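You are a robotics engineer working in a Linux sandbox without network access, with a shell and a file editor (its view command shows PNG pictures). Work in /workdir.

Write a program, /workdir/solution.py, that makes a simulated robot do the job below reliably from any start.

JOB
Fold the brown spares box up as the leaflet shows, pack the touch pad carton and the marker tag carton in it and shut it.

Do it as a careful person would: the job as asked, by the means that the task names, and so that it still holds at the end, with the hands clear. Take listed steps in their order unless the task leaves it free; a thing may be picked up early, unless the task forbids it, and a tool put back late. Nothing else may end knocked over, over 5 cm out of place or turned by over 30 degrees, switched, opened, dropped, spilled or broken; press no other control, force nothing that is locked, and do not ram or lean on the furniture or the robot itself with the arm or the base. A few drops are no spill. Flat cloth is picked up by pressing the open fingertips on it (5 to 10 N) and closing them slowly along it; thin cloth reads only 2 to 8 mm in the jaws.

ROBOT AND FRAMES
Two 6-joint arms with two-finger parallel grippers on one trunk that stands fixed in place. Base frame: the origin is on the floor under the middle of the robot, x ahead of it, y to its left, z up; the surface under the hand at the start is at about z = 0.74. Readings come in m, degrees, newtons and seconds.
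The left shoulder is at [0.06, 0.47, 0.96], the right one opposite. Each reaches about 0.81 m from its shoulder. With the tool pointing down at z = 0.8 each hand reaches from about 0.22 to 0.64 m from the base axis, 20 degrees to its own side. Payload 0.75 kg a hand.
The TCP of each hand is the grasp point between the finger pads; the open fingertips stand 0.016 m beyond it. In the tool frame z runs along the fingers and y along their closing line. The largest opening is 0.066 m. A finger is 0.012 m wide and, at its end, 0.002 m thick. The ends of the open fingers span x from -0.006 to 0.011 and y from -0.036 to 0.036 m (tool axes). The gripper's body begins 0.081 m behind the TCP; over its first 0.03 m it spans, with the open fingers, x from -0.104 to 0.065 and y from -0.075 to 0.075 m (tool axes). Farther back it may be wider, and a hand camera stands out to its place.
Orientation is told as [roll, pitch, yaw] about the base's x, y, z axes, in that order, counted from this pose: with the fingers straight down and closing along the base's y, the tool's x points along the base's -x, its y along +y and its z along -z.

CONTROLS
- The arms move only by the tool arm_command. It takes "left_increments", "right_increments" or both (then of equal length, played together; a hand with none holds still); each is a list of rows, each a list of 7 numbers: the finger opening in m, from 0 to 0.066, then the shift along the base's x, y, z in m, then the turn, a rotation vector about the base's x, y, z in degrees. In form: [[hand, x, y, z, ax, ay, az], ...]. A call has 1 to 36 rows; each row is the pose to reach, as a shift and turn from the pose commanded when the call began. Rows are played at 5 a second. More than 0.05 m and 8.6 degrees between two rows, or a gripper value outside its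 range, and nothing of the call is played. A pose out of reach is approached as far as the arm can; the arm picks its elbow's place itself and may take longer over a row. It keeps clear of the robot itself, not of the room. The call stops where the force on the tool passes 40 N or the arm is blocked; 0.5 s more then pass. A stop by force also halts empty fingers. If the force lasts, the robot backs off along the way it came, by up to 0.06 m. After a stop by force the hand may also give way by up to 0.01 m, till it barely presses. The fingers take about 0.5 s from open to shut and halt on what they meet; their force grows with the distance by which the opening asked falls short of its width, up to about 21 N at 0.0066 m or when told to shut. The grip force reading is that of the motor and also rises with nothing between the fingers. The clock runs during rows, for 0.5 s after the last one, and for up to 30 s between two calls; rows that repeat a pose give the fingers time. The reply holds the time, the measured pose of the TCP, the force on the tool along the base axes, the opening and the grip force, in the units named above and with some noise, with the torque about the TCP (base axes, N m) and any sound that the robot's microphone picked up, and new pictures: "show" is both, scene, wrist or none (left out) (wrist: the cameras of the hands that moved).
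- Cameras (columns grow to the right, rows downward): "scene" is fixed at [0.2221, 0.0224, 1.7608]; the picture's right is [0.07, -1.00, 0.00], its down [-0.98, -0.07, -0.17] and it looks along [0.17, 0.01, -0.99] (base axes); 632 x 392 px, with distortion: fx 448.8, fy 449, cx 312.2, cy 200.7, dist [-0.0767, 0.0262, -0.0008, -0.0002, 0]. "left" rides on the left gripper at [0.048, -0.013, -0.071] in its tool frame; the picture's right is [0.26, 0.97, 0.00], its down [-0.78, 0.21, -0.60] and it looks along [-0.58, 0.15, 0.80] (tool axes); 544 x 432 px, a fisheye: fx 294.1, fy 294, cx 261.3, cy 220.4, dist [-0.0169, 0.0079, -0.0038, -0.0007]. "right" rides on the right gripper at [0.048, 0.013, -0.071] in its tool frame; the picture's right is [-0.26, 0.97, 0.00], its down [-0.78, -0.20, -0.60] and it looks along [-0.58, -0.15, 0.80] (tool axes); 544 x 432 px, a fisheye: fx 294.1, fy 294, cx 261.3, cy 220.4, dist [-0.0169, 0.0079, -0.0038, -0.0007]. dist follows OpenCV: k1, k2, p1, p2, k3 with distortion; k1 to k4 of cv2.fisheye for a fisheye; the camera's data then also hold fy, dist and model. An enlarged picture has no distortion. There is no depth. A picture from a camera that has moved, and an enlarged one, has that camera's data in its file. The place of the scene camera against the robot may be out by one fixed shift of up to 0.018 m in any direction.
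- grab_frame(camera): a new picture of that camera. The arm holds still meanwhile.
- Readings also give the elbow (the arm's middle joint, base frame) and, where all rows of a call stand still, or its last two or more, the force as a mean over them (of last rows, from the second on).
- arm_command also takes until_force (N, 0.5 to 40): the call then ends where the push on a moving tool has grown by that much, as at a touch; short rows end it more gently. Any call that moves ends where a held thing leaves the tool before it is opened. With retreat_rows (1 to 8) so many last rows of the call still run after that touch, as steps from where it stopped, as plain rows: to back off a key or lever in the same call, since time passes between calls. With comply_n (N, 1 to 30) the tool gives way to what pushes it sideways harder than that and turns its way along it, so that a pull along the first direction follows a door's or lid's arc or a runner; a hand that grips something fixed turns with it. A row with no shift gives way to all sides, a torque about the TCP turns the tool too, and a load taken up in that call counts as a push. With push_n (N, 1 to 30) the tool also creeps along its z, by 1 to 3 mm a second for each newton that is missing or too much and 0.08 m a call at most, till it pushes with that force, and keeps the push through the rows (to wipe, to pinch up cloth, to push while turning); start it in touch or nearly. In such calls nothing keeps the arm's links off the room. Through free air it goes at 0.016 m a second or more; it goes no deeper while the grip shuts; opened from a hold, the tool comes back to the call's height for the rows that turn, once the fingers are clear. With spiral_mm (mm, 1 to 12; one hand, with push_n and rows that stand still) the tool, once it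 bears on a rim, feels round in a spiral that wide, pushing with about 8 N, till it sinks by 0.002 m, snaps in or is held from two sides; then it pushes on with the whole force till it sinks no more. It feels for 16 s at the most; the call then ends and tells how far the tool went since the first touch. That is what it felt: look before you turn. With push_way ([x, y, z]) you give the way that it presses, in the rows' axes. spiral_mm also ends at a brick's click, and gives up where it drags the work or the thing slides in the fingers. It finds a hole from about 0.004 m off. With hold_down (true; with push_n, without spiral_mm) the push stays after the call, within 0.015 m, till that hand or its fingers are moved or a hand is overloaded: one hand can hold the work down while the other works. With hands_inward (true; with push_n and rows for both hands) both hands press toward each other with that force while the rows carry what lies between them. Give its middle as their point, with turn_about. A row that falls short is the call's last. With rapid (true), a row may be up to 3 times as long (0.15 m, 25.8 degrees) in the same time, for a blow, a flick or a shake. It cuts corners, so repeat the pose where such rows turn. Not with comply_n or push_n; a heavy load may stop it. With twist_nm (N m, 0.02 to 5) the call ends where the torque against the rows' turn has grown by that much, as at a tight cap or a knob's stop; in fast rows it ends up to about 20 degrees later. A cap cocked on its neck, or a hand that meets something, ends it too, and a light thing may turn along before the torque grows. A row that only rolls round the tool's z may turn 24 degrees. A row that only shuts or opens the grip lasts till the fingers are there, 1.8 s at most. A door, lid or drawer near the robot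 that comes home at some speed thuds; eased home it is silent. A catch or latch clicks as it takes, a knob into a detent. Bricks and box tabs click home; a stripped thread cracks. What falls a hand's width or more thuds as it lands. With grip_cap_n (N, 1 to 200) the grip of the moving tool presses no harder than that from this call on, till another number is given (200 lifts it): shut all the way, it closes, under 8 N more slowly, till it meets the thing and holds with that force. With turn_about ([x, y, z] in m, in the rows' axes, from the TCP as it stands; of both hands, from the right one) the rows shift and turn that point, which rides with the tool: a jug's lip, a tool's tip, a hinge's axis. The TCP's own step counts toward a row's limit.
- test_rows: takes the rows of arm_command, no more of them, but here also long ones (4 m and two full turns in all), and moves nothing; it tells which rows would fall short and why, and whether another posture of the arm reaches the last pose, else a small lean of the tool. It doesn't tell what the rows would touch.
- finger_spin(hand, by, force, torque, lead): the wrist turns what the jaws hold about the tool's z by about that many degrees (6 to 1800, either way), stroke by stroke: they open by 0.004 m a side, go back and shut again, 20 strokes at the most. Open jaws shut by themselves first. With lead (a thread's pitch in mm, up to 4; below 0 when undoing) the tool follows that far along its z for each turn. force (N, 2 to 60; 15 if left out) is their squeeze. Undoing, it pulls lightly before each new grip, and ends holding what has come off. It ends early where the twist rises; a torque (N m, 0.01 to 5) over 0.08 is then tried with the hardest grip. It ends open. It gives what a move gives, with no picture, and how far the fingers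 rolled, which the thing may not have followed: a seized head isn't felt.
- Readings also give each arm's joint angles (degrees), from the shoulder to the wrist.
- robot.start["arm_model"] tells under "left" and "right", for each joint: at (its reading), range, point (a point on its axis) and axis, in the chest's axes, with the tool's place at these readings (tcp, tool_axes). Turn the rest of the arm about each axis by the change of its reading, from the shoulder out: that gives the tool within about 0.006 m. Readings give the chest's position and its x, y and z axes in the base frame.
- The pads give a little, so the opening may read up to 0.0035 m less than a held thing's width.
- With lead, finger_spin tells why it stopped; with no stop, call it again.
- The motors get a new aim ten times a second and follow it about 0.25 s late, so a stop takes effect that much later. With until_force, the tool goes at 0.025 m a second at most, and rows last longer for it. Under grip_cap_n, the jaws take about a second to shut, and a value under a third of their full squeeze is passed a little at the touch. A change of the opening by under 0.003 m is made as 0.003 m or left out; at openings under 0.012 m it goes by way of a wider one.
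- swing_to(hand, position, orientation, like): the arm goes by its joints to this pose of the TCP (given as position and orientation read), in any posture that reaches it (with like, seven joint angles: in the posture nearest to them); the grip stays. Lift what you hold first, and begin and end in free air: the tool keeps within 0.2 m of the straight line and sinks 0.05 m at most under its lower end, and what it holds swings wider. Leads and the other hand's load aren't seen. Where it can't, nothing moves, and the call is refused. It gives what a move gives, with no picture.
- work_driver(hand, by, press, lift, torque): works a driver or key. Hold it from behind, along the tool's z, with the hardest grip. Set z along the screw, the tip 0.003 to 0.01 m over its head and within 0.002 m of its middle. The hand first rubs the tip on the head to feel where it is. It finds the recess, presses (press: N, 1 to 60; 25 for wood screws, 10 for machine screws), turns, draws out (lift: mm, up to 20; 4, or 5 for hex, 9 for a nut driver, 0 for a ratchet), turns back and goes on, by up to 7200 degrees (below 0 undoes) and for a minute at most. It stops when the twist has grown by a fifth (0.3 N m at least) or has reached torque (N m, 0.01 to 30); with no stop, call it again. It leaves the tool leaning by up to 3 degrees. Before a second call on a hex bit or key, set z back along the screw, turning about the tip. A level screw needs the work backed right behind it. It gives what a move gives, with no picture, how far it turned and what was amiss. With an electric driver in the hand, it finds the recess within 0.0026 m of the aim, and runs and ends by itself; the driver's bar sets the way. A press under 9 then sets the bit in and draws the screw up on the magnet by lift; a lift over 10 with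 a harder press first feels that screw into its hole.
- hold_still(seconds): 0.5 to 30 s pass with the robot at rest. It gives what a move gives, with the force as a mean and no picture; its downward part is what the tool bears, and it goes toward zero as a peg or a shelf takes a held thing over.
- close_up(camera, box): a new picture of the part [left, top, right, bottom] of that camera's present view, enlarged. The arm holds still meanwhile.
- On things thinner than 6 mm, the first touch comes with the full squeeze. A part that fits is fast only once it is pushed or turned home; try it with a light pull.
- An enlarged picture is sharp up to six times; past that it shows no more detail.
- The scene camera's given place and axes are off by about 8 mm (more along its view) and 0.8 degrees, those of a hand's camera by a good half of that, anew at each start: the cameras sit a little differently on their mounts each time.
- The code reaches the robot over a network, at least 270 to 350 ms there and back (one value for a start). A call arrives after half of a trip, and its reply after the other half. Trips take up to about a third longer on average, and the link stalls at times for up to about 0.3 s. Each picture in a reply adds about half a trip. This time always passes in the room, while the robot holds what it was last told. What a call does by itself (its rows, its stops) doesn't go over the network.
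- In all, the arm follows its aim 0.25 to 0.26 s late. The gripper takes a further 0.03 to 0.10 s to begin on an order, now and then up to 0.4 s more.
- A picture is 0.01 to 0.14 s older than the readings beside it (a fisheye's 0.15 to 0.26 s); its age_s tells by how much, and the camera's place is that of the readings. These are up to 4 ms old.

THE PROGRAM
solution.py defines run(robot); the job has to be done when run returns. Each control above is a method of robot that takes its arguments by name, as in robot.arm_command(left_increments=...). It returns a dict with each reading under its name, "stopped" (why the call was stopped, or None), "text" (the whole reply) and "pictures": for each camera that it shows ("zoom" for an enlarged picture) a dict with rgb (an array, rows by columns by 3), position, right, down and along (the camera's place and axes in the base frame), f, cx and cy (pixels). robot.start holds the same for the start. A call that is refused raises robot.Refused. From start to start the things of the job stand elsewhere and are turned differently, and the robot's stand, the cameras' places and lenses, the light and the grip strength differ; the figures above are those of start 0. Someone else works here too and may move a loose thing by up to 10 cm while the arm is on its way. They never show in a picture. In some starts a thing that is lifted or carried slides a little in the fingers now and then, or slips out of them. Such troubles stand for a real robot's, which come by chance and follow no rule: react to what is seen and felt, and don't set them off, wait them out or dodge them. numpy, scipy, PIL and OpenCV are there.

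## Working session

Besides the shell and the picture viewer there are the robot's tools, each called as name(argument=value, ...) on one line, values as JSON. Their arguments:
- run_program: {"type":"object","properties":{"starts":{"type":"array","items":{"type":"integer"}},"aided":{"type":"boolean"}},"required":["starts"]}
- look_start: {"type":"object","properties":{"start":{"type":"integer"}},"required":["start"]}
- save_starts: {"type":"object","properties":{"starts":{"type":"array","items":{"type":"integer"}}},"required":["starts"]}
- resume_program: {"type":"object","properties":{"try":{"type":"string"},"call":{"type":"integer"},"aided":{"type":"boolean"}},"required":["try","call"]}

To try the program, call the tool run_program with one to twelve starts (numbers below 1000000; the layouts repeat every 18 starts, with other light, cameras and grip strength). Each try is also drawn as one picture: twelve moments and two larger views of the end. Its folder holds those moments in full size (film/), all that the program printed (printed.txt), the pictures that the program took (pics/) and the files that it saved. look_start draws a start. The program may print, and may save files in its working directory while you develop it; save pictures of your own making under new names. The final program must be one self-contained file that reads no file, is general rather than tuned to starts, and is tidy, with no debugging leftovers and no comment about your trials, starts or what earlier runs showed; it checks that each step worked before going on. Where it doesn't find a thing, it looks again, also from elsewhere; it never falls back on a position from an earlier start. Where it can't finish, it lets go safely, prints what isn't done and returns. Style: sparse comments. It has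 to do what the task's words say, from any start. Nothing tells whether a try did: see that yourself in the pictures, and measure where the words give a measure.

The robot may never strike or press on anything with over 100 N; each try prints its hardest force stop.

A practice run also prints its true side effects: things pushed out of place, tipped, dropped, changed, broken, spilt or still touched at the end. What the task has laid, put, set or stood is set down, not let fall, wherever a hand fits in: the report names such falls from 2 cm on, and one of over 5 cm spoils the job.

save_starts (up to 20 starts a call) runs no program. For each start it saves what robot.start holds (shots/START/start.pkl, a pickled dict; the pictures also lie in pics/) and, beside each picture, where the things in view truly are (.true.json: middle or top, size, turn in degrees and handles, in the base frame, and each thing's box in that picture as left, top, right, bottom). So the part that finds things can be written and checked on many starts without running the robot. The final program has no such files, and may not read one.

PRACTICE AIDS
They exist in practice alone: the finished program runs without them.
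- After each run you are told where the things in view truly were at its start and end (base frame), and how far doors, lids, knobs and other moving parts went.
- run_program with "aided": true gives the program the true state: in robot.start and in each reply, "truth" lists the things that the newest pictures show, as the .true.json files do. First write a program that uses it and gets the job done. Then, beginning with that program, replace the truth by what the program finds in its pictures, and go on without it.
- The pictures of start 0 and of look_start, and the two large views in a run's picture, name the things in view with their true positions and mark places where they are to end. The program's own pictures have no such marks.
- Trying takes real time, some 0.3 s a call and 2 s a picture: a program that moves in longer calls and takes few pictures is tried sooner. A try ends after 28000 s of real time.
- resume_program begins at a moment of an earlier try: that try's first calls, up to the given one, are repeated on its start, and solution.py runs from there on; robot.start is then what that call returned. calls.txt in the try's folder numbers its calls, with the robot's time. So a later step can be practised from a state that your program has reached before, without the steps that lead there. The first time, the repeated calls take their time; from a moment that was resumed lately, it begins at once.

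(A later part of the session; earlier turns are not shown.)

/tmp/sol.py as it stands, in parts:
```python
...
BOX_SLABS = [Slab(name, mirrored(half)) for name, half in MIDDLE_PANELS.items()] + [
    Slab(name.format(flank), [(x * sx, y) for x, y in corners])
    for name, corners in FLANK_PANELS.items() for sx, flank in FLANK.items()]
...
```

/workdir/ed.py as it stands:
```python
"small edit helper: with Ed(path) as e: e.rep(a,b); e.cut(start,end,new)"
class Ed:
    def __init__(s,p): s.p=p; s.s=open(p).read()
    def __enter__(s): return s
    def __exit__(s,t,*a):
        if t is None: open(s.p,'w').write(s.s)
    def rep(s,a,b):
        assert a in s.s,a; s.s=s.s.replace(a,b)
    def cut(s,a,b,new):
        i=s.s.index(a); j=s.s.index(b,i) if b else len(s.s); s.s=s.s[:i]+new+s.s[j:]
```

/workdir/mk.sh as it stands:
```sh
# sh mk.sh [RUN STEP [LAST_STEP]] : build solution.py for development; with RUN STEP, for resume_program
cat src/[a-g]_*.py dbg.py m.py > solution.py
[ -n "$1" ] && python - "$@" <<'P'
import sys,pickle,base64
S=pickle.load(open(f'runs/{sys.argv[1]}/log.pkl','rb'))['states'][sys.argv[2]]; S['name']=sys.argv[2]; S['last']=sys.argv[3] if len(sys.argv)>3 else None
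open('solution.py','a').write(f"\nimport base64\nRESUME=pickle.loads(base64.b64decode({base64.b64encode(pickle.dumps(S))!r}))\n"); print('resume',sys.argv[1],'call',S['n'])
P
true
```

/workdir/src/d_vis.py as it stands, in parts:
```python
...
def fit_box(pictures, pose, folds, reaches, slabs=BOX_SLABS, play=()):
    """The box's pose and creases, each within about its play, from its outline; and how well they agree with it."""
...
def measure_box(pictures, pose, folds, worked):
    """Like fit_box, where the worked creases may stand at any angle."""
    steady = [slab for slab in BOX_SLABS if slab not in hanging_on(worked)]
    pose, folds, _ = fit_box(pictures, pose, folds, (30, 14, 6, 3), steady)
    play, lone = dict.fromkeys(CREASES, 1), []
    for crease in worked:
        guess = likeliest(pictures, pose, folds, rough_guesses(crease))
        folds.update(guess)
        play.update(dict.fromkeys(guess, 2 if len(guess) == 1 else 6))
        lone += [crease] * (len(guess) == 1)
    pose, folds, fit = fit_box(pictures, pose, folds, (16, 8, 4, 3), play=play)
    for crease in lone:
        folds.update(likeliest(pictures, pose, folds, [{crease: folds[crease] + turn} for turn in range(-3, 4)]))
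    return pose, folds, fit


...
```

```bash
cd /workdir; cat > /tmp/e.py <<'E'
from ed import Ed
with Ed('src/d_vis.py') as e:
    e.rep("""    pose, folds, _ = fit_box(pictures, pose, folds, (30, 14, 6, 3), steady)
""","""    fits = [fit_box(pictures, pose, folds, (30, 14, 6, 3), slabs) for slabs in (BOX_SLABS, steady)]
    pose, folds, _ = max(fits, key=lambda found: found[2])
""")
E
python /tmp/e.py; sh mk.sh; time python dry.py 0 14 2>&1 | tail -20; cat src/f_job.py
```

```text
14 fetch marker tag carton [589. -59. 740.] [ 540. -180.  848.]
0 The box is folded, packed and shut. tries 1221111100111121 
14 The box is folded, packed and shut. tries 1221111100111131 
# The job

WORK_PLACE = Pose.on_table(395, 35, 0)
ACROSS = pointing((0, 0, -1), (-1, 0, 0))
BLANK_HULL = ConvexHull(mirrored([(83, -196), (135, -148), (135, 143), (122, 305), (66, 352)])).equations
SIDE_WIDTH = 48.3
NEAREST_X = 265
NEARLY_SHUT = 22
PROPPED = 0, 10, 20, 30, 40, 50  # how high a carton may lie that has fallen on the box


def toward_shoulder(hand, point):
    """Orientation for touching a point from above, leaning as its distance needs and away from the trunk."""
    away = (point - shoulder(hand))[:2]
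    lean = np.interp(norm(away), (280, 400, 480, 640), (-15, 8, 8, 30))
    return rot(z=heading(away)) @ rot(y=-lean) @ DOWN if point[0] > NEAREST_X else leaning(20, 0)


def off_blank(blank, points):
    """How far each point lies outside the flat blank."""
    return (blank.local(points)[:, :2] @ BLANK_HULL[:, :2].T + BLANK_HULL[:, 2]).max(1)


def room_round(blank, things):
    return off_blank(blank, things).min(initial=99)


def distances(things, point):
    return np.linalg.norm((things - point)[:, :2], axis=1)


def work_place(things):
    places = [Pose((dx, dy, 0)) * WORK_PLACE for dx in (0, -8) for dy in range(0, 41, 10)]
    return max(places, key=lambda place: min(room_round(place, things), 15) - norm(place.p - WORK_PLACE.p) / 10)


def drag_route(start, home, things):
    """Poses of the blank on a way home that keeps off the things, and where to press on it."""
    turn = np.clip(wrap(-heading(start.R[:, 0])), -70, 70)
    goal = Pose(home.p, start.turned(turn).R)
    axis = start.R.T @ rot(z=-turn / 2)[:, 1]
    for middle, half in ((135, 160), (100, 130), (55, 115)):
        spots = {hand: vec(0, middle, 3) + half * side * axis for hand, side in HANDS.items()}
        if abs(half * axis[0]) < 62 and start.world(spots['left'])[0] > 275:
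            break
    shifts = [vec(dx, dy, 0) for dx in range(-90, 91, 30) for dy in range(-30, 91, 30)]
    routes = []
    for stops in [[start, goal]] + [[start, Pose(start.p + s, start.R), Pose(start.p + s, goal.R), goal] for s in shifts]:
        route = [between(a, b, part) for a, b in zip(stops, stops[1:]) for part in np.arange(1, 7) / 6]
        if all(pose.world(spot)[0] > 275 for pose in route for spot in spots.values()) or len(stops) == 2:
            length = sum(norm(a.p - b.p) for a, b in zip(stops, stops[1:]))
            routes.append((min(min(room_round(pose, things) for pose in route[2:]), 8) - length / 100 - len(stops), route))
    return max(routes, key=lambda scored: scored[0])[1], spots


class Job:
    def __init__(self, robot):
        self.arms = Arms(robot)
        self.eyes = Eyes(robot, self.arms)
        self.go = self.arms.go
        self.box = self.home = self.doubted = self.things = self.off_table = None
        self.folds, self.shortfall = dict.fromkeys(CREASES, 0.0), dict.fromkeys(CREASES, 0.0)
        self.views, self.grasps, self.caught = [], Counter(), set()

    # Knowing the state

    def find_blank(self):
        self.arms.take_over()
        overview = self.eyes.overview()
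        blank = search_box(overview, WORK_PLACE, {}, range(-180, 180, 3))
        self.box = blank and self.eyes.calibrate(blank)
        if self.box:
            self.note_things(self.eyes.recall(overview))
            self.home = work_place(self.things)

    def note_things(self, overview):
        things, self.off_table = clutter(overview)
        hidden = render(BOX_SLABS, panels(self.box, self.folds), overview.camera.p, things)[1] > 0
        self.things = things[(off_blank(self.box, things) > 12) & ~hidden]

    def lookout(self, hand):
        point, lean = ((-72, 330, 310), 30) if hand == 'left' else ((-72, -245, 248), -30)
        return [Pose(self.box.p).way(point, leaning(0, lean), 66, free=True)]

    def survey(self, worked):
        """Measures the box from three sides; where it does not show as expected, seeks it and looks again."""
        for needed in (0.85, 0.8, 0.6):
            self.views = self.eyes.from_hands({hand: self.lookout(hand) for hand in HANDS}, cap=200)
            if self.arms.unsure:
                self.arms.take_over()
            self.views.append(self.eyes.close_up(self.box.world(list(product((-140, 140), (-200, 355), (0, 120))))))
            box, folds, fit = measure_box(self.views, self.box, self.folds, worked)
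            if fit > needed:
                self.box, self.folds = box, folds
                return
            self.box = search_box(self.eyes.overview(), self.box, self.folds, range(-45, 46, 3)) or self.box
        raise Trouble('the box does not look as it should')

    def approach(self, ways):
        """Brings the hands near the box and makes sure that it still lies where it was seen."""
        seen, _, fit = fit_box(self.eyes.from_hands(ways, cap=200), self.box, self.folds, (24, 10, 5))
        confirmed = self.doubted and norm(self.doubted.p - self.box.p) < 4
        self.doubted = None
        if not confirmed and (fit < 0.5 or norm(seen.p - self.box.p) > 6):
            self.doubted = self.box
            raise Trouble('the box seems to have moved')

    def astray(self):
        off = self.home.inverse() * self.box
        return max(abs(off.p).max(), 3.6 * abs(heading(off.R[:, 0])))

    def front_lacking(self):
        return 255 - sum(self.folds[name] for name in FRONT)

    def gape(self):
        return 180 - self.folds['back wall'] - self.folds['lid']

    def further(self, crease):
        """By how many degrees a crease has sprung back too far from square in the tries so far."""
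        if self.folds[crease] > 60:
            self.shortfall[crease] = min(self.shortfall[crease] + 90 - self.folds[crease], 12)
        return self.shortfall[crease]

    def let_go(self):
        """Eases and opens both hands, and draws them back clear of the work."""
        ways = {}
        for hand in HANDS:
            here = replace(self.arms.here(hand), opening=min(self.arms.gap(hand) + 25, 66))
            back = replace(here, point=here.point - 50 * here.R[:, 2], step=10)
            ways[hand] = [here.raised(2, wait=3), back, back.raised(max(TABLE + 130 - back.point[2], 0))]
        self.go(ways, cap=200)

    # Steps

    def move_home(self):
        if self.front_lacking() > 0:
            self.drag()
        else:
            self.approach({'right': self.above_front()})
            self.pull_home()
            self.release_front()

    def drag(self):
        """Slides the blank over the table under two fingertips."""
        route, spots = drag_route(self.box, self.home, self.things)

        def press(hand, point, height=0, **how):
            return Pose().way(point + vec(0, 0, height), toward_shoulder(hand, point), 0, **how)

        def stroke(hand):
            points = [pose.world(spots[hand]) for pose in [self.box] + route]
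            travel = points[-1] - points[-7]
            points.append(points[-1] + unit(travel) * min(9 + 0.2 * norm(travel), 0.8 * norm(travel)))
            ways = [press(hand, points[0], 15, wait=1), press(hand, points[0], force=(0, 0, -8), step=5)]
            ways += [press(hand, end, force=5 * unit(end - start) + vec(0, 0, -8), step=8)
                     for start, end in zip(points, points[1:])]
            return ways + [press(hand, points[-1], height) for height in (0, 30, 90)]

        self.approach({hand: [press(hand, self.box.world(spots[hand]), 85, free=True)] for hand in HANDS})
        self.go({hand: stroke(hand) for hand in HANDS})
        self.box = route[-1]

    def fold_side(self, sx):
        if self.folds[f'{FLANK[sx]} side'] >= 12:
            self.raise_side(sx)
        elif self.box.world((116 * sx, 68, 0))[0] < NEAREST_X:
            self.drag()
        else:
            self.prise_side(sx)

    def prise_side(self, sx):
        """Gets a side off the table: one hand pinches its edge up a little, then the other rolls it higher."""
        lifter, roller = ('left', 'right')[::sx]
        press, lean_in, level, start = (0, 0, -21), (-3.5, 0, -21), -3.2, -1.5

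        def lift(tilt, opening, z=2, **how):
            return self.box.turned(90 - 90 * sx).way((72.5, 68, z), rot(y=-tilt) @ ACROSS, opening, 1, **how)

        def roll(tilt, opening, z=2, x=81, **how):
            R = rot(y=-tilt) @ rot(x=np.interp(tilt, (3, 22), (25, 8))) @ ACROSS
            return self.box.turned(90 - 90 * sx).way((x, -68, z), R, opening, 1, across=8.5, **how)

        def ease(tilt):
            """The press eases as the finger slides into the crease, which it could pierce."""
            return -3.5, 0, np.interp(tilt, (14, 30), (-21, -12))

        def edge(angle, tilt):
            """The side's edge as seen from the finger on the floor: along the jaws and across them."""
            return vec(5.5 + SIDE_WIDTH * cos(angle), SIDE_WIDTH * sin(angle) - 3) @ rot(z=tilt)[:2, :2]

        def span(tilt):
            return edge(brentq(lambda angle: edge(angle, tilt)[1] - edge(8, start)[1], -12, tilt + 46), tilt)[0]

        self.approach({lifter: [lift(level, 66, 120, free=True), lift(level, 66, 60)],
                       roller: [roll(start, 58, 120, free=True), roll(start, 58, 60)]})
        self.go({lifter: [lift(level, 66, 15, wait=2), lift(level, 66, 3, step=4), lift(level, 66, force=press)],
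                 roller: [roll(start, 58, 15), roll(start, 58, 3, step=4), roll(start, 58, force=press)]})
        self.go({lifter: [lift(level, 0, gap=62, wait=5, force=lean_in)]}, cap=8)
        self.go({lifter: [lift(tilt, 0, gap=self.arms.gap(lifter), force=lean_in, wait=tilt < 0)
                          for tilt in (-2.8, -2.4, -2, -1.6, -1.2, -0.8, -0.4, 0, 1, 2, 3.5)]})
        if sx * self.box.local(self.arms.tip(lifter, -1))[0] < 129:
            raise Trouble('the edge slipped off the finger')
        self.go({roller: [roll(start, 0, gap=53, wait=5, force=lean_in)]}, cap=10)
        self.go({lifter: [lift(3.5, 0, gap=self.arms.gap(lifter), force=(0, 0, -11), wait=1), lift(3, 66, 3, wait=1),
                          lift(3, 66, 30), self.box.turned(90 - 90 * sx).way((71, 170, 120), ACROSS, 66)]})
        slack = self.arms.gap(roller) - span(start)
        for tilts in np.split(np.linspace(start, 50, 24)[1:], [7]):
            if self.arms.gap(roller) < 30:
                raise Trouble('the edge slipped off the finger')
            self.go({roller: [roll(tilt, 0, gap=span(tilt) + slack, force=ease(tilt)) for tilt in tilts]})
        x = sx * self.box.local(self.arms.tip(roller, 1, 8.5))[0]
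        self.go({roller: [roll(25, 0, x=x, gap=self.arms.gap(roller) + 1, force=(0, 0, -9)),
                          roll(25, 62, 6, x, wait=2), roll(20, 62, 90, x)]})
        self.folds[f'{FLANK[sx]} side'] = 25

    def raise_side(self, sx):
        """Pushes a side well past upright, since it springs back, while the other hand holds the floor down."""
        pusher, holder = ('left', 'right')[::sx]
        R, y, aim = rot(x=-20) @ ACROSS, 22, 148 - 3 * sx + 0.5 * self.further(f'{FLANK[sx]} side')

        def frame():
            return self.box.turned(90 - 90 * sx)

        def hold(z, push=0, press=0, **how):
            return frame().way((-40, -35, z), leaning(-15, -26), 0, force=(push, 0, -press), **how)

        def outside(z, **how):
            return frame().way((142, y, z), R, 40, -1, **how)

        def under(angle):
            point = (86 + SIDE_WIDTH * cos(angle), y, np.interp(angle, (25, 45, 80), (6, 15, 30)))
            return frame().way(point, R, 40, -1, force=(-min(angle / 8, 6), 0, 1), step=5)

        def spring(angle):
            return 0.049 * angle + 1.2 + np.interp(angle, (135, 150), (0, 7))

        def over(angle, force, **how):
            inward, radius = vec(-sin(angle), 0, cos(angle)), np.interp(angle, (90, 125), (33, 40))
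            point = vec(86.5 + radius * cos(angle), y, 2.5 + radius * sin(angle)) - 1.5 * inward
            return frame().way(point, R, 40, -1, force=force * inward, **how)

        self.approach({holder: [hold(100, free=True), hold(55)], pusher: [outside(120, free=True), outside(60)]})
        self.go({holder: [hold(15), hold(4, step=5), hold(2, 0, 19)], pusher: [outside(30), outside(6, wait=1), under(25)]})
        self.go({holder: [hold(2, 3, 19), hold(2, 4, 19)],
                 pusher: [under(angle) for angle in (35, 45, 55, 65, 80)] + [over(90, spring(90), step=5)]})
        self.go({pusher: [over(angle, spring(angle), step=5) for angle in np.linspace(95, aim, 10)]})
        force = spring(aim)
        for _ in range(2):
            tip = frame().local(self.arms.tip(pusher, -1))
            short = aim - heading((tip[0] - 86.5, tip[2] - 2.5)) - 2
            if short < 3:
                break
            force += min(0.6 * short, 3)
            self.go({pusher: [over(aim, force, wait=1)]})
        self.arms.dwell(5)
        self.go({holder: [hold(2, 2, 19), hold(2, 0, 19)],
                 pusher: [over(angle, spring(angle) / 4, step=8) for angle in (130, 110, 90, 75)]
                 + [over(75, 0).raised(70)]})
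        self.go({holder: [hold(20), hold(110)]})
        self.folds[f'{FLANK[sx]} side'] = 88

    def fold_ear(self, sx, sy):
        """Sweeps an ear round with one finger and pinches it toward its side, which the other hand holds."""
        pusher, holder = ('left', 'right')[::sy]
        ear, flat = f'{FLANK[sx]} {END[sy]} ear', pointing((0, 0, -1), (sy, 0, 0))
        gap = (21 if sy > 0 else 24) - 0.7 * self.further(ear)
        held = 36 if self.folds[f'{FLANK[sx]} {END[-sy]} ear'] > 45 else 58
        R = rot(x=(-25 if (sx, sy) == (1, -1) else -15) * sy) @ flat

        def hold(z, opening, **how):
            point = ((86.5 + 0.05 * z) * sx, -held * sy, z)
            return self.box.way(point, rot(y=3 * sx) @ rot(x=22 * sy) @ flat, opening, **how)

        def sweep(angle, opening, **how):
            along, inward = vec(-sx * sin(angle), sy * cos(angle), 0), vec(-sx * cos(angle), -sy * sin(angle), 0)
            finger = 1.5 + 11 * abs(sin(angle)) + 9 * max(cos(angle), 0)
            point = vec(88.5 * sx, 88.2 * sy, 48) + 32 * along - finger * inward
            force = (angle + 30) / 120 * inward
            return self.box.way(point, R, opening, -sx * sy, depth=21, force=force, gradual=True, **how)

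        def jaws(x, y, z, opening, **how):
            return self.box.way((x * sx, y * sy, z), R, opening, depth=21, gradual=True, **how)

        self.approach({holder: [hold(110, 36, free=True), hold(70, 36)],
                       pusher: [sweep(-35, 0).raised(80, free=True), sweep(-35, 0).raised(45)]})
        self.go({holder: [hold(10, 36, step=10), hold(10, 0, wait=4), hold(7, 0, force=(0, 0, -14))],
                 pusher: [sweep(-35, 0)]})
        self.go({pusher: [sweep(angle, np.interp(angle, (10, 55), (0, 66)), step=7) for angle in range(-25, 116, 10)]
< truncated lines 292-408 >
..., under(330, 140), under(390, 170), under(390, 270)]})
        self.release_front()
        self.folds['back wall'] = 38

    def fold_wing(self, sx):
        """Pinches a wing and rolls it far over its crease, while the other hand holds the box."""
        def grip(angle, opening, out=0, **how):
            R = rot(z=-sx * np.interp(angle, (20, 90), (0, 28))) @ pointing((0, -1, 0), (0, 0, sx))
            wing = panels(self.box, self.folds)['lid'] * Pose((81.8 * sx, 282, 1.5), rot(y=-angle * sx))
            return wing.way((32 * sx, 0, 0), R, opening, depth=-out, **how)

        name = f'{FLANK[sx]} wing'
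        start, aim = self.folds[name], 162 + 0.5 * self.further(name)
        self.approach({'right': self.above_front(), 'left': [grip(start, 60, 100, free=True), grip(start, 60, 60)]})
        self.go({'right': self.clamp_front(), 'left': [grip(start, 60, step=10), grip(start, 0, wait=5)]})
        self.go({'left': [grip(angle, 0, turn=7) for angle in np.linspace(start, aim, 11)[1:]]})
        self.arms.dwell(10)
        self.go({'left': [grip(angle, 0, turn=7) for angle in (130, 110, 90)] + [grip(90, 30, wait=3), grip(90, 30, 100)]})
        self.release_front()
        self.folds[name] = 90
        self.caught.discard(sx)

    def fold_flap(self, aim=110, rest=56):
        """Bends the flap past square; it springs half way back, which later holds the lid shut."""
        def grip(angle, y, opening, give=0, **how):
            folds = {'back wall': self.folds['back wall'] - give / 2, 'lid': self.folds['lid'] - give / 2, 'flap': angle}
            return panels(self.box, folds)['flap'].way((0, y, 1.5), pointing((0, -1, 0), (0, 0, -1)), opening, **how)

        start = self.folds['flap']
        give = max(self.folds['back wall'] + self.folds['lid'] - 36, 0)
        self.approach({'right': self.above_front(), 'left': [grip(start, 410, 60, free=True), grip(start, 385, 60)]})
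        self.go({'right': self.clamp_front(), 'left': [grip(start, 322, 60, step=10), grip(start, 322, 0, wait=5)]})
        self.go({'left': [grip(start + (aim - start) * part, 322, 0, give * part) for part in np.arange(1, 8) / 7]})
        self.go({'left': [grip(rest + (aim - rest) * part, 322, 0, give * part) for part in (0.67, 0.33, 0)]
                 + [grip(rest, 322, 30, wait=3), grip(rest, 395, 30)]})
        self.release_front()
        self.folds['flap'] = rest

    def find_carton(self, carton):
        """Seeks a carton in the pictures at hand, then from further places."""
        self.note_things(self.eyes.overview())
        views = self.views + [self.eyes.close_up(BASE.world(list(product((180, 720), (-450, 140), [0]))))]
        middle = BASE.world((460, -180, 0))
        pose = search_carton(views, carton, middle, 310)
        for x, y, lean in ((300, -300, 0), (460, -300, 0), (520, -200, -25), (400, -80, 0)):
            if not pose:
                views = self.eyes.from_hands({'right': [BASE.way((x, y, 250), leaning(lean, -10), 66, free=True)]})
                pose = search_carton(views, carton, middle, 310)
        if not pose:
            raise Trouble(f'the {carton.name} was not found')
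        return self.at_box(pose) and search_carton(views[-1:], carton, pose.p, 90, (20,), 0.32) or pose

    def at_box(self, carton_pose):
        return abs(self.box.local(carton_pose.p)).max() < 140

    def unpacked(self):
        """The cartons that are not seen lying in their places in the box, with these places; the most urgent first."""
        left, floor = [], self.box.world((0, 0, 3))
        for carton, x in zip(CARTONS, (35, -35)):
            slot = self.box * Pose((x, 0, 0))
            poses = list(filter(None, (search_carton([view], carton, floor, 90) for view in self.views)))
            corners = [(carton.width / 2 * sx, carton.length / 2 * sy, 0) for sx, sy in product((1, -1), repeat=2)]
            if not poses or any((abs(slot.local(pose.world(corners)))[:, :2] > (42, 78)).any() for pose in poses):
                left.append((not poses, self.grasps[carton.name] // 3, carton, slot))
        return [entry[2:] for entry in sorted(left, key=lambda entry: entry[:2])]

    def carry_plan(self, pose, slot):
        """The best way to take a carton to its slot: its ease, the carton's frame and the tool's pose in that."""
        others, plans = self.things[distances(self.things, pose.p) > 80], []
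        for turn, flip, pitch, shift in product((0, 180), (1, -1), (20, 26), (0, -20)):
            source, grip = pose.turned(turn), Pose((0, shift, 0), rot(x=pitch) @ pointing((0, 0, -1), (flip, 0, 0)))
            stops = [(between(source, slot, part), 80) for part in np.linspace(0, 1, 9)] + [(source, 5), (slot, 8)]
            ease = min(margin('right', frame.way(grip.p + (0, 0, z), grip.R, 0)) for frame, z in stops)
            ease = min(ease, ((source * grip).world((0, 0, -100))[0] - NEAREST_X) / 2)
            room = distances(others, source.world((0, shift - 110 - 20 * flip, 0))).min(initial=99)
            plans.append((min(ease, 8) + min(room, 40) / 10 - pitch / 10 + shift / 3, ease, source, grip))
        return max(plans, key=lambda plan: plan[0])[1:]

    def fetch(self, carton, pose, slot):
        """Slides a carton, with a fingertip on its top, to where it is easier to take."""
        others = np.vstack([self.things[distances(self.things, pose.p) > 80], self.off_table,
                            self.box.world([(x, -93, 0) for x in range(-90, 91, 30)])])

        def worth(goal):
            room = [distances(others, pose.p + (goal - pose.p) * part).min() for part in (0.25, 0.5, 0.75, 1)]
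            ease = self.carry_plan(Pose(goal, pose.R), slot)[0]
            return min(*room, 60) + min(room[-1], 70) + 6 * min(ease, 6) - norm(goal - pose.p) / 10

        def press(point, z, **how):
            return Pose().way(point + vec(0, 0, carton.height + z), toward_shoulder('right', point), 0, **how)

        goal = max((vec(x, y, TABLE) for x in range(360, 541, 30) for y in range(-330, -179, 30)), key=worth)
        push = 2 * unit(goal - pose.p) + vec(0, 0, -5)
        self.go({'right': [press(pose.p, 70, free=True), press(pose.p, 12), press(pose.p, -1, force=(0, 0, -5), step=4),
                           press(goal, -1, force=push, step=8), press(goal, 90)]}, cap=200)

    def pack(self):
        """Takes the next carton by its width and sets it down in the box."""
        def at(frame, z, opening, **how):
            return frame.way(grip.p + (0, 0, z), grip.R, opening, **how)

        def slip(views, frame, z):
            """By how much the carton lies along its length from where the fingers are meant to have it."""
            held = search_carton(views[:1], carton, frame.world((0, 0, z)), 64, (0, -6, -12), 0.25)
            return frame.local(held.p)[1] if held else 0

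        def set_down(frame, z):
            lower, loose = [at(frame, 82, 0), at(frame, 30, 0, step=10), at(frame, z, 0, step=4, wait=1)], width + 6
            self.go({'right': lower}, carrying=True)
            self.go({'right': [at(frame, z, loose, wait=3), at(frame, 40, loose, step=8), at(frame, 100, loose)]})

        carton, slot = self.unpacked()[0]
        self.grasps[carton.name] += 1
        pose = self.find_carton(carton)
        ease, source, grip = self.carry_plan(pose, slot)
        if ease < 0 and not self.at_box(pose):
            self.fetch(carton, pose, slot)
            return
        views = self.eyes.from_hands({'right': [at(source, 130, 66, free=True), at(source, 80, 66)]}, cap=200)
        seen = search_carton(views, carton, vec(*source.p[:2], TABLE), 40, PROPPED if self.at_box(pose) else (0,), 0.25)
        turn = seen and wrap(heading(source.R.T @ seen.R[:, 0]), 180)
        if not seen or norm((seen.p - source.p)[:2]) > 25 or abs(turn) > 15:
            raise Trouble(f'the {carton.name} has moved')
        source = Pose(seen.p, source.turned(turn).R)
        take = [at(source, 40, 66), at(source, 5, 66, step=8), at(source, 5, 0, wait=3), at(source, 5, 0)]
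        views = self.eyes.from_hands({'right': take}, cap=14)
        width = self.arms.gap('right')
        if abs(width + 1 - carton.width) > 6 or abs(slip(views, source, 0)) > 14:
            raise Trouble(f'the {carton.name} is not squarely in the fingers')
        try:
            carry = [at(source, 82, 0, step=12), at(slot, 82, 0)]
            views = self.eyes.from_hands({'right': carry, 'left': self.lookout('left')}, carrying=True)
            box, _, fit = fit_box(views, self.box, self.folds, (40, 24, 10, 5))
            offset = slip(views, slot, 77)
            if abs(offset) > 25 or self.arms.gap('right') < width - 6:
                raise Trouble(f'the {carton.name} has slipped')
            if fit < 0.5:
                raise Trouble('the box seems to have moved')
        except Trouble:
            if self.arms.gap('right') > width - 6:
                set_down(source, 5)
            raise
        set_down(box * self.box.inverse() * slot * Pose((0, -offset, 0)), 7.5)

    def close_lid(self):
        """The next move toward a shut lid, whose wings and flap have to be bent far enough to go inside."""
        slack_wings = [sx for sx in FLANK if self.folds[f'{FLANK[sx]} wing'] < 74 or sx in self.caught]
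        if self.gape() < NEARLY_SHUT:
            self.press_lid()
        elif not slack_wings and self.folds['flap'] > 45:
            self.shut()
        elif self.gape() < 105:
            self.reopen()
        elif not slack_wings:
            self.fold_flap()
        elif self.folds['flap'] > 20:
            self.fold_flap(-25, 0)
        else:
            self.fold_wing(slack_wings[0])

    def behind_lid(self, back, lid, reach, lean, **how):
        """The left hand's upper finger on the outside of the lid, so far from its crease."""
        point = panels(Pose(), {'back wall': back, 'lid': lid})['lid'].world((0, 139.7 + reach, -0.5))
        return self.box.way(point - (np.interp(reach, (120, 250), (0, 30)), 0, 0), rot(x=-lean) @ DOWN, 56, -1, **how)

    def on_lid(self, z, press=0, lean=0, **how):
        """One finger on the lid and the other over the front wall."""
        return self.box.way((0, -52, z), rot(x=lean) @ DOWN, 36, 1, force=(0, 0, -press), **how)

    def shut(self):
        """Swings the lid over with one hand, bends its flap in with the other and presses it down."""
        R, lid = rot(x=45) @ DOWN, self.behind_lid

        def hook(y, z, **how):
            return self.box.way((0, -86.5 + y, 52 + z), rot(x=55) @ DOWN, 12, 1, **how)

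        def upright(back):
            reach = np.interp(back + 1.3 * bend, (40, 50, 65, 80, 90), (160, 150, 120, 75, 45))
            return lid(back, bend, reach, 62, step=12)

        def swing(angle):
            force = min(2 + angle / 5, 5) * vec(0, -cos(angle), -sin(angle))
            return lid(90, angle, 46, np.interp(angle, (0, 54), (62, 45)), force=force, step=4)

        def backstop(push=0):
            return lid(90, 54, 46, 45, force=(0, -1 - push, -3))

        def fork(gape, flap, extra=7, push=0, **how):
            """One finger behind the flap and the other on the lid, which gapes by the given angle."""
            poses = panels(Pose(), {'back wall': 90, 'lid': 90 - gape, 'flap': flap})
            point, up = poses['flap'].world((0, 336.8, 0)), -poses['lid'].R[:, 2]
            opening = (poses['lid'].world((0, 300, 0)) - point) @ up / (R[:, 1] @ up)
            return self.box.way(point, R, opening + extra, -1, force=(0, push, -1), gradual=True, **how)

        bend, flap = np.clip(self.folds['lid'], 0, 50), self.folds['flap']
        start = np.clip(self.folds['back wall'], 38 - bend, 55)
        self.approach({'right': [hook(-30, 50, free=True)],
                       'left': [lid(15, 0, 260, 62).raised(z, free=True) for z in (130, 50)]})
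        self.go({'right': [hook(-12, 10), hook(0, 5, step=5), hook(0, 0, force=(0, 0, -12), step=3)],
                 'left': [lid(20, 0, 250, 62), lid(start - 8, bend, 160 - bend, 62, step=12)]})
        self.go({'left': [upright(back) for back in np.linspace(start, 90, 9)]})
        self.go({'left': [swing(angle) for angle in (10, 20, 30, 38, 46, 54) if angle > bend] + [backstop()]})
        self.check_swing()
        self.go({'right': [hook(0, 3, step=3), hook(-45, 10, step=10), hook(-45, 100), fork(48, flap)]
                 + [fork(gape, flap, step=8) for gape in (42, 36, 30)]})
        for stage in (((28, flap + 10), (27, 80)), ((26, 92), (24, 102, 5)), ((19, 102, 1), (14, 102, 1), (10, 102, 1))):
            pushes = [min((shape[1] - flap) / 5, 8) for shape in stage]
            self.go({'right': [fork(*shape, push=push, step=4) for shape, push in zip(stage, pushes)],
                     'left': [backstop(push) for push in pushes]})
        self.go({'right': [self.on_lid(z, 4, lean, step=3) for z, lean in ((76, 33), (71, 18), (64, 0))],
                 'left': [backstop(3), backstop()]})
        self.press_home()
        self.go({'left': [lid(90, 40, 60, 45), lid(90, 0, 80, 45)]})

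    def check_swing(self):
        """Makes sure that the lid has come half way over, with no wing caught on a side."""
        view = self.eyes.close_up(self.box.world(list(product((-110, 110), (-110, 110), (50, 220)))))
        folds = {**self.folds, 'back wall': 90, 'lid': 54}
        self.folds = {**folds, **likeliest([view], self.box, folds, [{'lid': angle} for angle in range(10, 75, 2)])}
        if self.folds['lid'] < 48:
            self.caught = {sx for sx in FLANK if self.folds[f'{FLANK[sx]} wing'] < 88}
            raise Trouble('the lid has caught on a side')

    def reopen(self):
        """Draws the lid back by its flap, so that the flap can be bent anew."""
        def draw(part, height=0, **how):
            folds = {name: self.folds[name] * (1 - part) + goal * part for name, goal in (('back wall', 25), ('lid', 18))}
            edge = panels(Pose(), {**self.folds, **folds})['flap'].world((0, 352, 3))
            return self.box.way(edge + vec(0, -8, height - 20), rot(x=-15) @ DOWN, 0, **how)

        self.approach({'right': self.above_front(), 'left': [draw(-0.1, 70, free=True)]})
        self.go({'right': self.clamp_front(), 'left': [draw(-0.1)]})
        self.go({'left': [draw(part, step=12) for part in np.linspace(0, 1, 11)]})
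        self.go({'left': [draw(part, step=12) for part in np.linspace(0.9, 0.4, 6)] + [draw(0.4, 70)]})
        self.release_front()
        self.folds.update({'back wall': 22, 'lid': 30})

    def press_lid(self):
        self.approach({'right': [self.on_lid(140, free=True)]})
        self.go({'right': [self.on_lid(95), self.on_lid(60, 4, step=5)]})
        self.press_home()

    def press_home(self):
        """Presses the lid down till the other finger meets the front wall."""
        self.go({'right': [self.on_lid(52, 8, step=3), self.on_lid(52, 12, wait=3), self.on_lid(56), self.on_lid(110)]})
        self.folds.update({'back wall': 88, 'lid': 91, 'flap': 88})


real	0m54.914s
user	0m55.041s
sys	0m0.220s
```

```bash
cd /workdir; cat src/g_run.py; cat src/a_geom.py src/b_arms.py src/c_model.py
```

```text
# The order of work

@dataclass
class Step:
    """An action that is repeated till nothing is lacking; after its last try, the slack may be."""
    name: str
    act: Callable
    lacking: Callable
    worked: tuple = ()
    slack: float = 0
    tries: int = 6


def plan(job):
    def bend(name, act, angle, slack, *others, **how):
        return Step(f'folding the {name}', act, lambda: angle - job.folds[name], (name, *others), slack, **how)

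    def ear(sx, sy):
        return bend(f'{FLANK[sx]} {END[sy]} ear', partial(job.fold_ear, sx, sy), 83 + 5 * sy, 8, tries=5)

    return [
        Step('sliding the blank within reach', job.move_home, lambda: job.astray() - 9, slack=12, tries=8),
        *(bend(f'{flank} side', partial(job.fold_side, sx), 82, 8, f'{flank} front ear', f'{flank} back ear', tries=10)
          for sx, flank in FLANK.items()),
        *(ear(sx, sy) for sx in FLANK for sy in END),
        Step('locking the front wall', job.fold_front, lambda: max(job.front_lacking(), 2 - job.arms.heard.count('click')),
             ('front wall', 'far back ear', 'near back ear'), slack=2, tries=8),
        # An ear that has been nudged outward would block the back wall.
        *(ear(sx, 1) for sx in FLANK),
        bend('back wall', job.raise_back, 25, 5),
        *(bend(f'{flank} wing', partial(job.fold_wing, sx), 85, 9, 'back wall', tries=4) for sx, flank in FLANK.items()),
        bend('flap', job.fold_flap, 46, 10, 'back wall'),
        Step('packing the cartons', job.pack, lambda: len(job.unpacked()), tries=12),
        Step('shutting the lid', job.close_lid, lambda: job.gape() - 3,
             ('back wall', 'flap', 'far wing', 'near wing'), slack=3, tries=20),
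    ]


def attempt(job, act):
    """Returns whether an action ran to its end; if not, the hands let go."""
    try:
        act()
        return True
    except Trouble as trouble:
        print(f'Looking again, since {trouble}.')
        job.let_go()
        return False


def carry_out(job, step):
    smooth, job.arms.hardest = True, HARDEST
    for _ in range(step.tries):
        if step.lacking() <= 0:
            return
        displaced = job.astray() > (28 if smooth else 14) and job.gape() > NEARLY_SHUT
        smooth = attempt(job, job.move_home if displaced else step.act)
        job.survey(step.worked)
    if step.lacking() > step.slack:
        raise Trouble(f'{step.name} did not succeed')


def run(robot):
    job = Job(robot)
    todo = plan(job)
    try:
        if not any(attempt(job, job.find_blank) and job.box for _ in range(4)):
            raise Trouble('the flat blank was not found')
        while todo:
            carry_out(job, todo[0])
            todo.pop(0)
        print('The box is folded, packed and shut.')
    except (Trouble, robot.Refused) as trouble:
        print(f'Stopping, since {trouble}. Not done: {", ".join(dict.fromkeys(step.name for step in todo))}.')
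        with suppress(Trouble):
            job.let_go()
"""Fold the spares box up, pack the two cartons in it and shut it.

Lengths are in mm and angles in degrees, except in what goes to or comes from the robot.
Box frame: origin under the middle of the floor, Y toward the lid, Z up, X away from the robot.
"""
import re
from collections import Counter
from contextlib import suppress
from dataclasses import dataclass, replace
from functools import partial
from itertools import product
from typing import Callable

import cv2
import numpy as np
from scipy.ndimage import map_coordinates
from scipy.optimize import brentq, least_squares
from scipy.spatial import ConvexHull
from scipy.spatial.transform import Rotation

TABLE = 740.0
HANDS = {'left': 1, 'right': -1}
DOWN = np.diag([-1.0, 1.0, -1.0])


class Trouble(Exception):
    """A step cannot go on as planned."""


# Geometry

def vec(*values):
    return np.array(values, float)


def norm(v):
    return float(np.linalg.norm(v))


def sin(angle):
    return np.sin(np.radians(angle))


def cos(angle):
    return np.cos(np.radians(angle))


def heading(v):
    return float(np.degrees(np.arctan2(v[1], v[0])))


def wrap(angle, period=360):
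    return (angle + period / 2) % period - period / 2


def rot(x=0.0, y=0.0, z=0.0):
    return cv2.Rodrigues(np.radians(vec(x, y, z)))[0]


def rotvec(R):
    return Rotation.from_matrix(R).as_rotvec(degrees=True)


def pointing(along, closing):
    """Tool orientation with the fingers along one direction and closing along another."""
    z = vec(*along) / norm(along)
    y = vec(*closing) - z * (z @ closing)
    y /= norm(y)
    return np.column_stack([np.cross(y, z), y, z])


def leaning(to_x, to_y, yaw=0):
    """Tool orientation with the gripper's body leaning toward +x and +y."""
    slope = np.tan(np.radians(vec(-to_y, to_x, 0)))
    tilt = np.degrees(np.arctan(norm(slope))) / max(norm(slope), 1e-9)
    return rot(*slope * tilt) @ rot(z=yaw) @ DOWN


class Pose:
    def __init__(self, p=(0, 0, 0), R=np.eye(3)):
        self.p, self.R = vec(*p), R

    @staticmethod
    def on_table(x, y, yaw):
        return Pose((x, y, TABLE), rot(z=yaw))

    def __mul__(self, other):
        return Pose(self.p + self.R @ other.p, self.R @ other.R)

    def inverse(self):
        return Pose(-self.p @ self.R, self.R.T)

    def turned(self, yaw):
        return self * Pose(R=rot(z=yaw))

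    def nudged(self, change):
        return self * Pose(change[:3], rot(*change[3:]))

    def world(self, points):
        return self.p + np.asarray(points, float) @ self.R.T

    def local(self, points):
        return (points - self.p) @ self.R

    def way(self, point, R, opening, finger=0, gap=None, across=2.5, depth=0, force=(0, 0, 0), **how):
        """Waypoint in this frame for the tip of finger +1 or -1, or for the middle of both tips."""
        spot = vec(across, finger * (opening if gap is None else gap) / 2, 16 - depth)
        return Way(self.world(point), self.R @ R, opening, spot, self.R @ force, **how)


def slid(pose, change):
    return pose * Pose((change[0], change[1], 0), rot(z=change[2]))


@dataclass
class Way:
    """A spot of the tool is to reach a point, bearing on the work with the given force."""
    point: np.ndarray
    R: np.ndarray
    opening: float
    spot: np.ndarray
    force: np.ndarray
    step: float = 20
    turn: float = 5
    wait: int = 0
    gradual: bool = False
    free: bool = False

    def tool(self):
        return Pose(self.point - self.R @ self.spot, self.R)

    def raised(self, height, **how):
        return replace(Way(self.point + vec(0, 0, height), self.R, self.opening, self.spot, np.zeros(3)), **how)


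BASE = Pose.on_table(0, 0, 0)


# Arms

UPPER_ARM, FOREARM, WRIST_TO_TCP = vec(59.55, 0, 300), 300.0, 199.7
GRAVITY_SAG = vec(0, 0.15, 0.15, 0.2, 0.25, 0)
COMPLIANCE = vec(0.6, 0.22, 0.15, 0.5, 0.42, 1.5)
LOAD_FRICTION = vec(0, 0.105, 0.1, 0, 0, 0)
IDLE_FRICTION = vec(0.1, 0, 0, 0.12, 0.17, 0.12)
HARDEST = 26  # newtons with which a hand bears on the work; less after a stop by force


def shoulder(hand):
    return vec(60, 470 * HANDS[hand], 960)


def links(hand, q):
    """Pose of the link that follows each joint."""
    side = HANDS[hand]
    turns = rot(z=-side * q[0]), rot(y=q[1]), rot(y=q[2]), rot(z=-side * q[3]), rot(y=q[4]), rot(z=-side * q[5])
    shifts = shoulder(hand), (0, 0, 0), UPPER_ARM, (0, 0, FOREARM), (0, 0, 0), (0, 0, 0)
    chain = [Pose()]
    for shift, turn in zip(shifts, turns):
        chain.append(chain[-1] * Pose(shift, turn))
    return chain[1:]


def tool_pose(hand, q):
    return links(hand, q)[-1] * Pose((0, 0, WRIST_TO_TCP))


def stand(hand, error):
    return Pose(shoulder(hand)).nudged(np.r_[error[6:11], 0]) * Pose(-shoulder(hand))


def true_tool(hand, q, error):
    """An arm's error holds six joint offsets, the shift and tilt of its stand and the shift of its fingers."""
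    return stand(hand, error) * tool_pose(hand, q + error[:6]) * Pose(error[11:])


def joints(hand, tool):
    """Joint angles that give a tool pose, or None where it is out of reach."""
    side, upper = HANDS[hand], norm(UPPER_ARM)
    wrist = tool.world((0, 0, -WRIST_TO_TCP)) - shoulder(hand)
    cosine = (wrist @ wrist - upper ** 2 - FOREARM ** 2) / (2 * upper * FOREARM)
    if abs(cosine) > 1.002:
        return None
    bend, crank, yaw = np.degrees(np.arccos(np.clip(cosine, -1, 1))), heading(UPPER_ARM[[2, 0]]), heading(wrist)
    pitch = heading((wrist[2], norm(wrist[:2]))) - heading((upper + FOREARM * cos(bend), FOREARM * sin(bend)))
    M = (rot(z=yaw) @ rot(y=pitch + bend)).T @ tool.R
    return vec(-side * yaw, pitch - crank, bend + crank, -side * heading(M[:2, 2]),
               heading((M[2, 2], norm(M[:2, 2]))), -side * heading((-M[2, 0], M[2, 1])))


def margin(hand, way):
    """How many degrees a waypoint keeps from the joints' limits and from a straight wrist."""
    q = joints(hand, way.tool())
    if q is None:
        return -99
    return min(64 - q[1], 150 - q[2], (165 - abs(q[3])) / 2, q[4] - 18, 118 - q[4], (165 - abs(q[5])) / 2)


def lag(hand, q, moving, spot=np.zeros(3), force=np.zeros(3)):
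    """By how much the soft joints miss their aim, from weight, friction and a force on the work."""
    chain = links(hand, q)
    origins = np.array([link.p for link in chain])
    axes = np.array([link.R[:, 1] if j in (1, 2, 4) else -HANDS[hand] * link.R[:, 2] for j, link in enumerate(chain)])

    def torque(point, load, count=6):
        return (np.cross(point - origins, load) * axes).sum(1) * (np.arange(6) < count) / 1000

    masses = ((0.8, (origins[0] + origins[2]) / 2, 2), (0.75, (origins[2] + origins[3]) / 2, 3),
              (0.85, chain[-1].world((-12, 0, 90)), 6))
    weight = sum(torque(middle, (0, 0, -9.81 * mass), count) for mass, middle, count in masses)
    work = torque(chain[-1].world(spot + vec(0, 0, WRIST_TO_TCP)), force)
    return weight * GRAVITY_SAG - work * COMPLIANCE - moving * (abs(weight - work) * LOAD_FRICTION + IDLE_FRICTION)


def between(start, end, part):
    return Pose(start.p + (end.p - start.p) * part, rot(*rotvec(end.R @ start.R.T) * part) @ start.R)


def leg_rows(hand, start, end):
    """Number of rows that a leg between two waypoints needs."""
    first, last = joints(hand, start.tool()), joints(hand, end.tool())
    if last is None:
        raise Trouble(f'a pose is out of the {hand} arm\'s reach')
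    distance = norm(end.point - start.tool().world(end.spot))
    if end.free:
        return max(abs(last - first).max() / 7, distance / 35)
    return max(distance / end.step, norm(rotvec(end.R @ start.R.T)) / end.turn)


def leg_point(hand, start, end, part):
    """The waypoint part of the way along a leg: by the joints through free air, else straight."""
    if end.free:
        q = joints(hand, start.tool()) * (1 - part) + joints(hand, end.tool()) * part
        at = tool_pose(hand, q) * Pose(end.spot)
    else:
        at = between(start.tool() * Pose(end.spot), Pose(end.point, end.R), part)
    opening = start.opening + (end.opening - start.opening) * part if end.gradual else end.opening
    return Way(at.p, at.R, opening, end.spot, start.force + (end.force - start.force) * part)


class Arms:
    """Moves the fingertips along waypoints, making up for the arms' errors, sag and friction."""

    def __init__(self, robot):
        self.robot, self.reply = robot, robot.start
        self.error = {hand: np.zeros(14) for hand in HANDS}
        self.moving = {hand: np.zeros(6) for hand in HANDS}
        self.sent = {hand: self.reading(hand) for hand in HANDS}
        self.goal = {hand: self.here(hand) for hand in HANDS}
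        self.asked = {}
        self.heard, self.unsure, self.hardest = '', True, HARDEST

    def reading(self, hand):
        turn = Rotation.from_euler('xyz', self.reply[hand + '_orientation'], degrees=True)
        return Pose(vec(*self.reply[hand + '_position']) * 1000, turn.as_matrix() @ DOWN)

    def tool(self, hand):
        return true_tool(hand, joints(hand, self.reading(hand)), self.error[hand])

    def gap(self, hand):
        return self.reply[hand + '_opening'] * 1000

    def tip(self, hand, finger=0, across=2.5):
        return self.tool(hand).world((across, finger * self.gap(hand) / 2, 16))

    def here(self, hand):
        return self.tool(hand).way((0, 0, 0), np.eye(3), self.gap(hand), across=0, depth=16)

    def take_over(self):
        """Gives each arm, in free air, a known commanded pose, since rows count from that."""
        for hand in HANDS:
            q = joints(hand, self.reading(hand)) + vec(0, -2, 1, 0, 0, 0)
            aim = tool_pose(hand, q - lag(hand, q, 0))
            angles = Rotation.from_matrix(aim.R @ DOWN).as_euler('xyz', degrees=True)
            self.reply = self.robot.swing_to(hand=hand, position=(aim.p / 1000).tolist(), orientation=angles.tolist(),
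                                             like=np.insert(q, 2, 0).tolist())
            self.sent[hand], self.asked[hand], self.goal[hand] = aim, (aim, self.gap(hand)), self.here(hand)
        self.unsure = False

    def dwell(self, seconds):
        self.reply = self.robot.hold_still(seconds=seconds)

    def path(self, ways):
        """Rows of waypoints for the hands, which pass their given waypoints together."""
        rows, starts = [], dict(self.goal)
        for i in range(max(map(len, ways.values()))):
            ends = {hand: own[min(i, len(own) - 1)] for hand, own in ways.items()}
            count = max(1, int(np.ceil(max(leg_rows(hand, starts[hand], end) for hand, end in ends.items()))))
            rows += [{hand: leg_point(hand, starts[hand], end, (k + 1) / count) for hand, end in ends.items()}
                     for k in range(count)]
            rows += rows[-1:] * max(end.wait for end in ends.values())
            starts.update(ends)
        return rows

    def aims(self, path):
        """What to command so that the tools truly follow a path."""
        rows, last = [], {hand: joints(hand, self.reading(hand)) for hand in path[0]}
        for ways in path:
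            rows.append({})
            for hand, way in ways.items():
                error = self.error[hand]
                q = joints(hand, stand(hand, error).inverse() * way.tool() * Pose(-error[11:]))
                if q is None or q[1] > 69.5:
                    raise Trouble(f'a pose is out of the {hand} arm\'s reach')
                q -= error[:6]
                moved = abs(q - last[hand]) > 0.06
                self.moving[hand] = np.where(moved, np.sign(q - last[hand]), self.moving[hand])
                last[hand] = np.where(moved, q, last[hand])
                force = way.force * self.hardest / max(norm(way.force), self.hardest)
                aim = tool_pose(hand, q - lag(hand, q, self.moving[hand], way.spot, force))
                rows[-1][hand] = aim, float(np.clip(way.opening, 0, 66))
        return rows

    def within_limits(self, rows):
        """Splits the rows that are too long for the robot."""
        short, starts = [], dict(self.sent)
        for row in rows:
            count = int(np.ceil(max(max(norm(aim.p - starts[hand].p) / 48, norm(rotvec(aim.R @ starts[hand].R.T)) / 8.4, 1)
                                    for hand, (aim, _) in row.items())))
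            short += [{hand: (between(starts[hand], aim, (k + 1) / count), opening) for hand, (aim, opening) in row.items()}
                      for k in range(count)]
            starts = {hand: aim for hand, (aim, _) in row.items()}
        return short

    def play(self, rows, **options):
        for hand in rows[0]:
            start = self.sent[hand]
            options[hand + '_increments'] = [
                [opening / 1000, *((aim.p - start.p) / 1000).tolist(), *rotvec(aim.R @ start.R.T).tolist()]
                for aim, opening in (row[hand] for row in rows)]
        try:
            self.reply = self.robot.arm_command(**options)
        except self.robot.Refused as refusal:
            raise Trouble(f'a move was refused: {refusal}') from refusal
        self.heard += ' '.join(re.findall('heard:(.*)', self.reply['text']))
        self.asked.update(rows[-1])
        self.sent.update({hand: aim for hand, (aim, _) in rows[-1].items()})
        stop = self.reply['stopped'] or 'out of reach' in self.reply['text'] and 'an arm fell short of its aim'
        if stop:
            self.unsure = True
            if 'force' in stop:
                self.hardest = np.clip(self.hardest - 2, 15, 19)
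            for hand in HANDS:
                # A stop resets the command of both arms, so that they stay where they are.
                q = joints(hand, self.reading(hand))
                self.sent[hand] = tool_pose(hand, q - lag(hand, q, 0.3))
        return stop

    def go(self, ways, cap=None, show=False, carrying=False):
        """Runs the hands through their waypoints; cap limits the squeeze, show asks for their pictures."""
        todo = self.aims(self.path(ways))
        options = {'grip_cap_n': cap} if cap else {}
        while todo:
            todo = self.within_limits(todo)
            size = int(np.ceil(len(todo) / np.ceil(len(todo) / 36)))
            rows, todo = todo[:size], todo[size:]
            stop = self.play(rows, **options, **({'show': 'wrist'} if show and not todo else {}))
            if not stop:
                continue
            row = re.search(r'row (\d+)', stop)
            if carrying or 'left the tool' not in stop or not row:
                self.goal.update({hand: self.here(hand) for hand in HANDS})
                raise Trouble(stop)
            todo = [{**self.asked, **aims} for aims in rows[max(int(row[1]) - 1, 0):] + todo]
        self.goal.update({hand: own[-1] for hand, own in ways.items()})
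        self.unsure |= show and any(norm(self.tool(hand).p - self.goal[hand].tool().p) > 12 for hand in ways)


# Shapes

class Slab:
    """A convex flat piece of a part, with samples along the edges of both its faces."""

    def __init__(self, part, corners, thickness=3):
        corners = np.array(corners, float)
        self.part, self.planes, samples = part, [(0, 0, 1, thickness), (0, 0, -1, 0)], []
        for start, end in zip(corners, np.roll(corners, -1, 0)):
            length = norm(end - start)
            along = (end - start) / length
            out = vec(along[1], -along[0])
            out *= np.sign(out @ (start - corners.mean(0)))
            self.planes.append((*out, 0, out @ start))
            count = int((length - 4) / 5)
            for k in range(count):
                point = start + along * (2 + (length - 4) * (k + 0.5) / count)
                samples += [((*point, z), (*along, 0), (*out, 0), (0, 0, up)) for z, up in ((0, -1), (thickness, 1))]
        self.planes = np.array(self.planes, float)
        self.points, self.along, self.out, self.face = np.array(samples, float).transpose(1, 0, 2)

    def entry(self, eye, targets):
        """At what part of the way to each target the slab is met (infinite if never), and whether on a cut edge."""
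        rate = self.planes[:, :3] @ (targets - eye).T + 1e-12
        at = (self.planes[:, 3] - self.planes[:, :3] @ eye)[:, None] / rate
        inward = np.where(rate < 0, at, 0)
        first, last = inward.max(0), np.where(rate > 0, at, np.inf).min(0)
        return np.where(first < last, first, np.inf), inward[:2].max(0) < first


def render(slabs, poses, eye, targets, behind=(np.inf, 0)):
    """Depth and label of the face that is met first on the way to each target; label 0 for none."""
    depth, label = behind
    for slab in slabs:
        near, on_edge = slab.entry(poses[slab.part].local(eye), poses[slab.part].local(targets))
        label = np.where(near < depth, 2 * list(poses).index(slab.part) + 1 + on_edge, label)
        depth = np.minimum(near, depth)
    return depth, label


def mirrored(half):
    return half + [(-x, y) for x, y in half[::-1]]


FLANK = {1: 'far', -1: 'near'}
END = {1: 'back', -1: 'front'}
FRONT = 'front wall', 'wall top', 'inner wall'

# Panel: the panel that it hangs on, a point of their crease, and the way it extends from there.
CREASES = {
    'front wall': ('floor', (0, -91.6), (0, -1)),
    'wall top': ('front wall', (0, -139.6), (0, -1)),
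    'inner wall': ('wall top', (0, -146.5), (0, -1)),
    'back wall': ('floor', (0, 91.6), (0, 1)),
    'lid': ('back wall', (0, 139.7), (0, 1)),
    'flap': ('lid', (0, 312.8), (0, 1)),
    **{f'{flank} side': ('floor', (86.5 * sx, 0), (sx, 0)) for sx, flank in FLANK.items()},
    **{f'{flank} wing': ('lid', (81.8 * sx, 0), (sx, 0)) for sx, flank in FLANK.items()},
    **{f'{flank} {end} ear': (f'{flank} side', (0, 88.2 * sy), (0, sy))
       for flank in FLANK.values() for sy, end in END.items()},
}
MIDDLE_PANELS = {
    'floor': [(86.5, -91.6), (86.5, 91.6)],
    'front wall': [(88, -139.6), (88, -91.6)],
    'wall top': [(84, -146.5), (84, -139.6)],
    'inner wall': [(81, -193), (83.5, -146.5)],
    'back wall': [(86.7, 91.6), (86.7, 139.7)],
    'lid': [(82.5, 139.7), (82.5, 312.8)],
    'flap': [(77, 312.8), (66, 352.3)],
}
FLANK_PANELS = {
    '{} side': [(86.5, -88.2), (134.8, -88.2), (134.8, 88.2), (86.5, 88.2)],
    '{} front ear': [(90, -88.2), (90, -148.5), (122.5, -148.5), (133, -130), (133, -88.2)],
    '{} back ear': [(90, 88.2), (133, 88.2), (133, 124), (122.5, 143), (90, 143)],
    '{} wing': [(81.8, 146), (88, 147), (95.5, 150.5), (110.6, 167.5), (122, 189), (122, 290.6), (81.8, 305.7)],
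    'inner wall': [(30, -193), (33, -196), (62, -196), (65, -193)],
}
BOX_SLABS = [Slab(name, mirrored(half)) for name, half in MIDDLE_PANELS.items()] + [
    Slab(name.format(flank), [(x * sx, y) for x, y in corners])
    for name, corners in FLANK_PANELS.items() for sx, flank in FLANK.items()]


def hanging_on(creases):
    """The slabs that move with these creases."""
    moved = set(creases)
    for name, (parent, _, _) in CREASES.items():
        if parent in moved:
            moved.add(name)
    return [slab for slab in BOX_SLABS if slab.part in moved]


def outline(slabs, poses):
    return np.vstack([poses[slab.part].world(slab.points) for slab in slabs])


def panels(floor, folds):
    """Pose of each panel, given the floor's pose and the angles of the creases."""
    poses = {'floor': floor}
    for name, (parent, (x, y), (dx, dy)) in CREASES.items():
        angle, crease = folds.get(name, 0), vec(x, y, 1.5)
        turn = rot(dy * angle, -dx * angle)
        poses[name] = poses[parent] * Pose(crease - turn @ crease, turn)
    return poses


@dataclass
class Carton:
    """Size, and colour as the step in warmth and green from the table's."""
    name: str
    width: float
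    length: float
    height: float
    hue: tuple


CARD_HUE, WHITE_HUE = (0.8, 0.0), (0.28, 0.0)
CARTONS = (Carton('touch pad carton', 52, 115, 19, (-0.4, 0.35)), Carton('marker tag carton', 50, 100, 18, (1.9, 0.0)))
```

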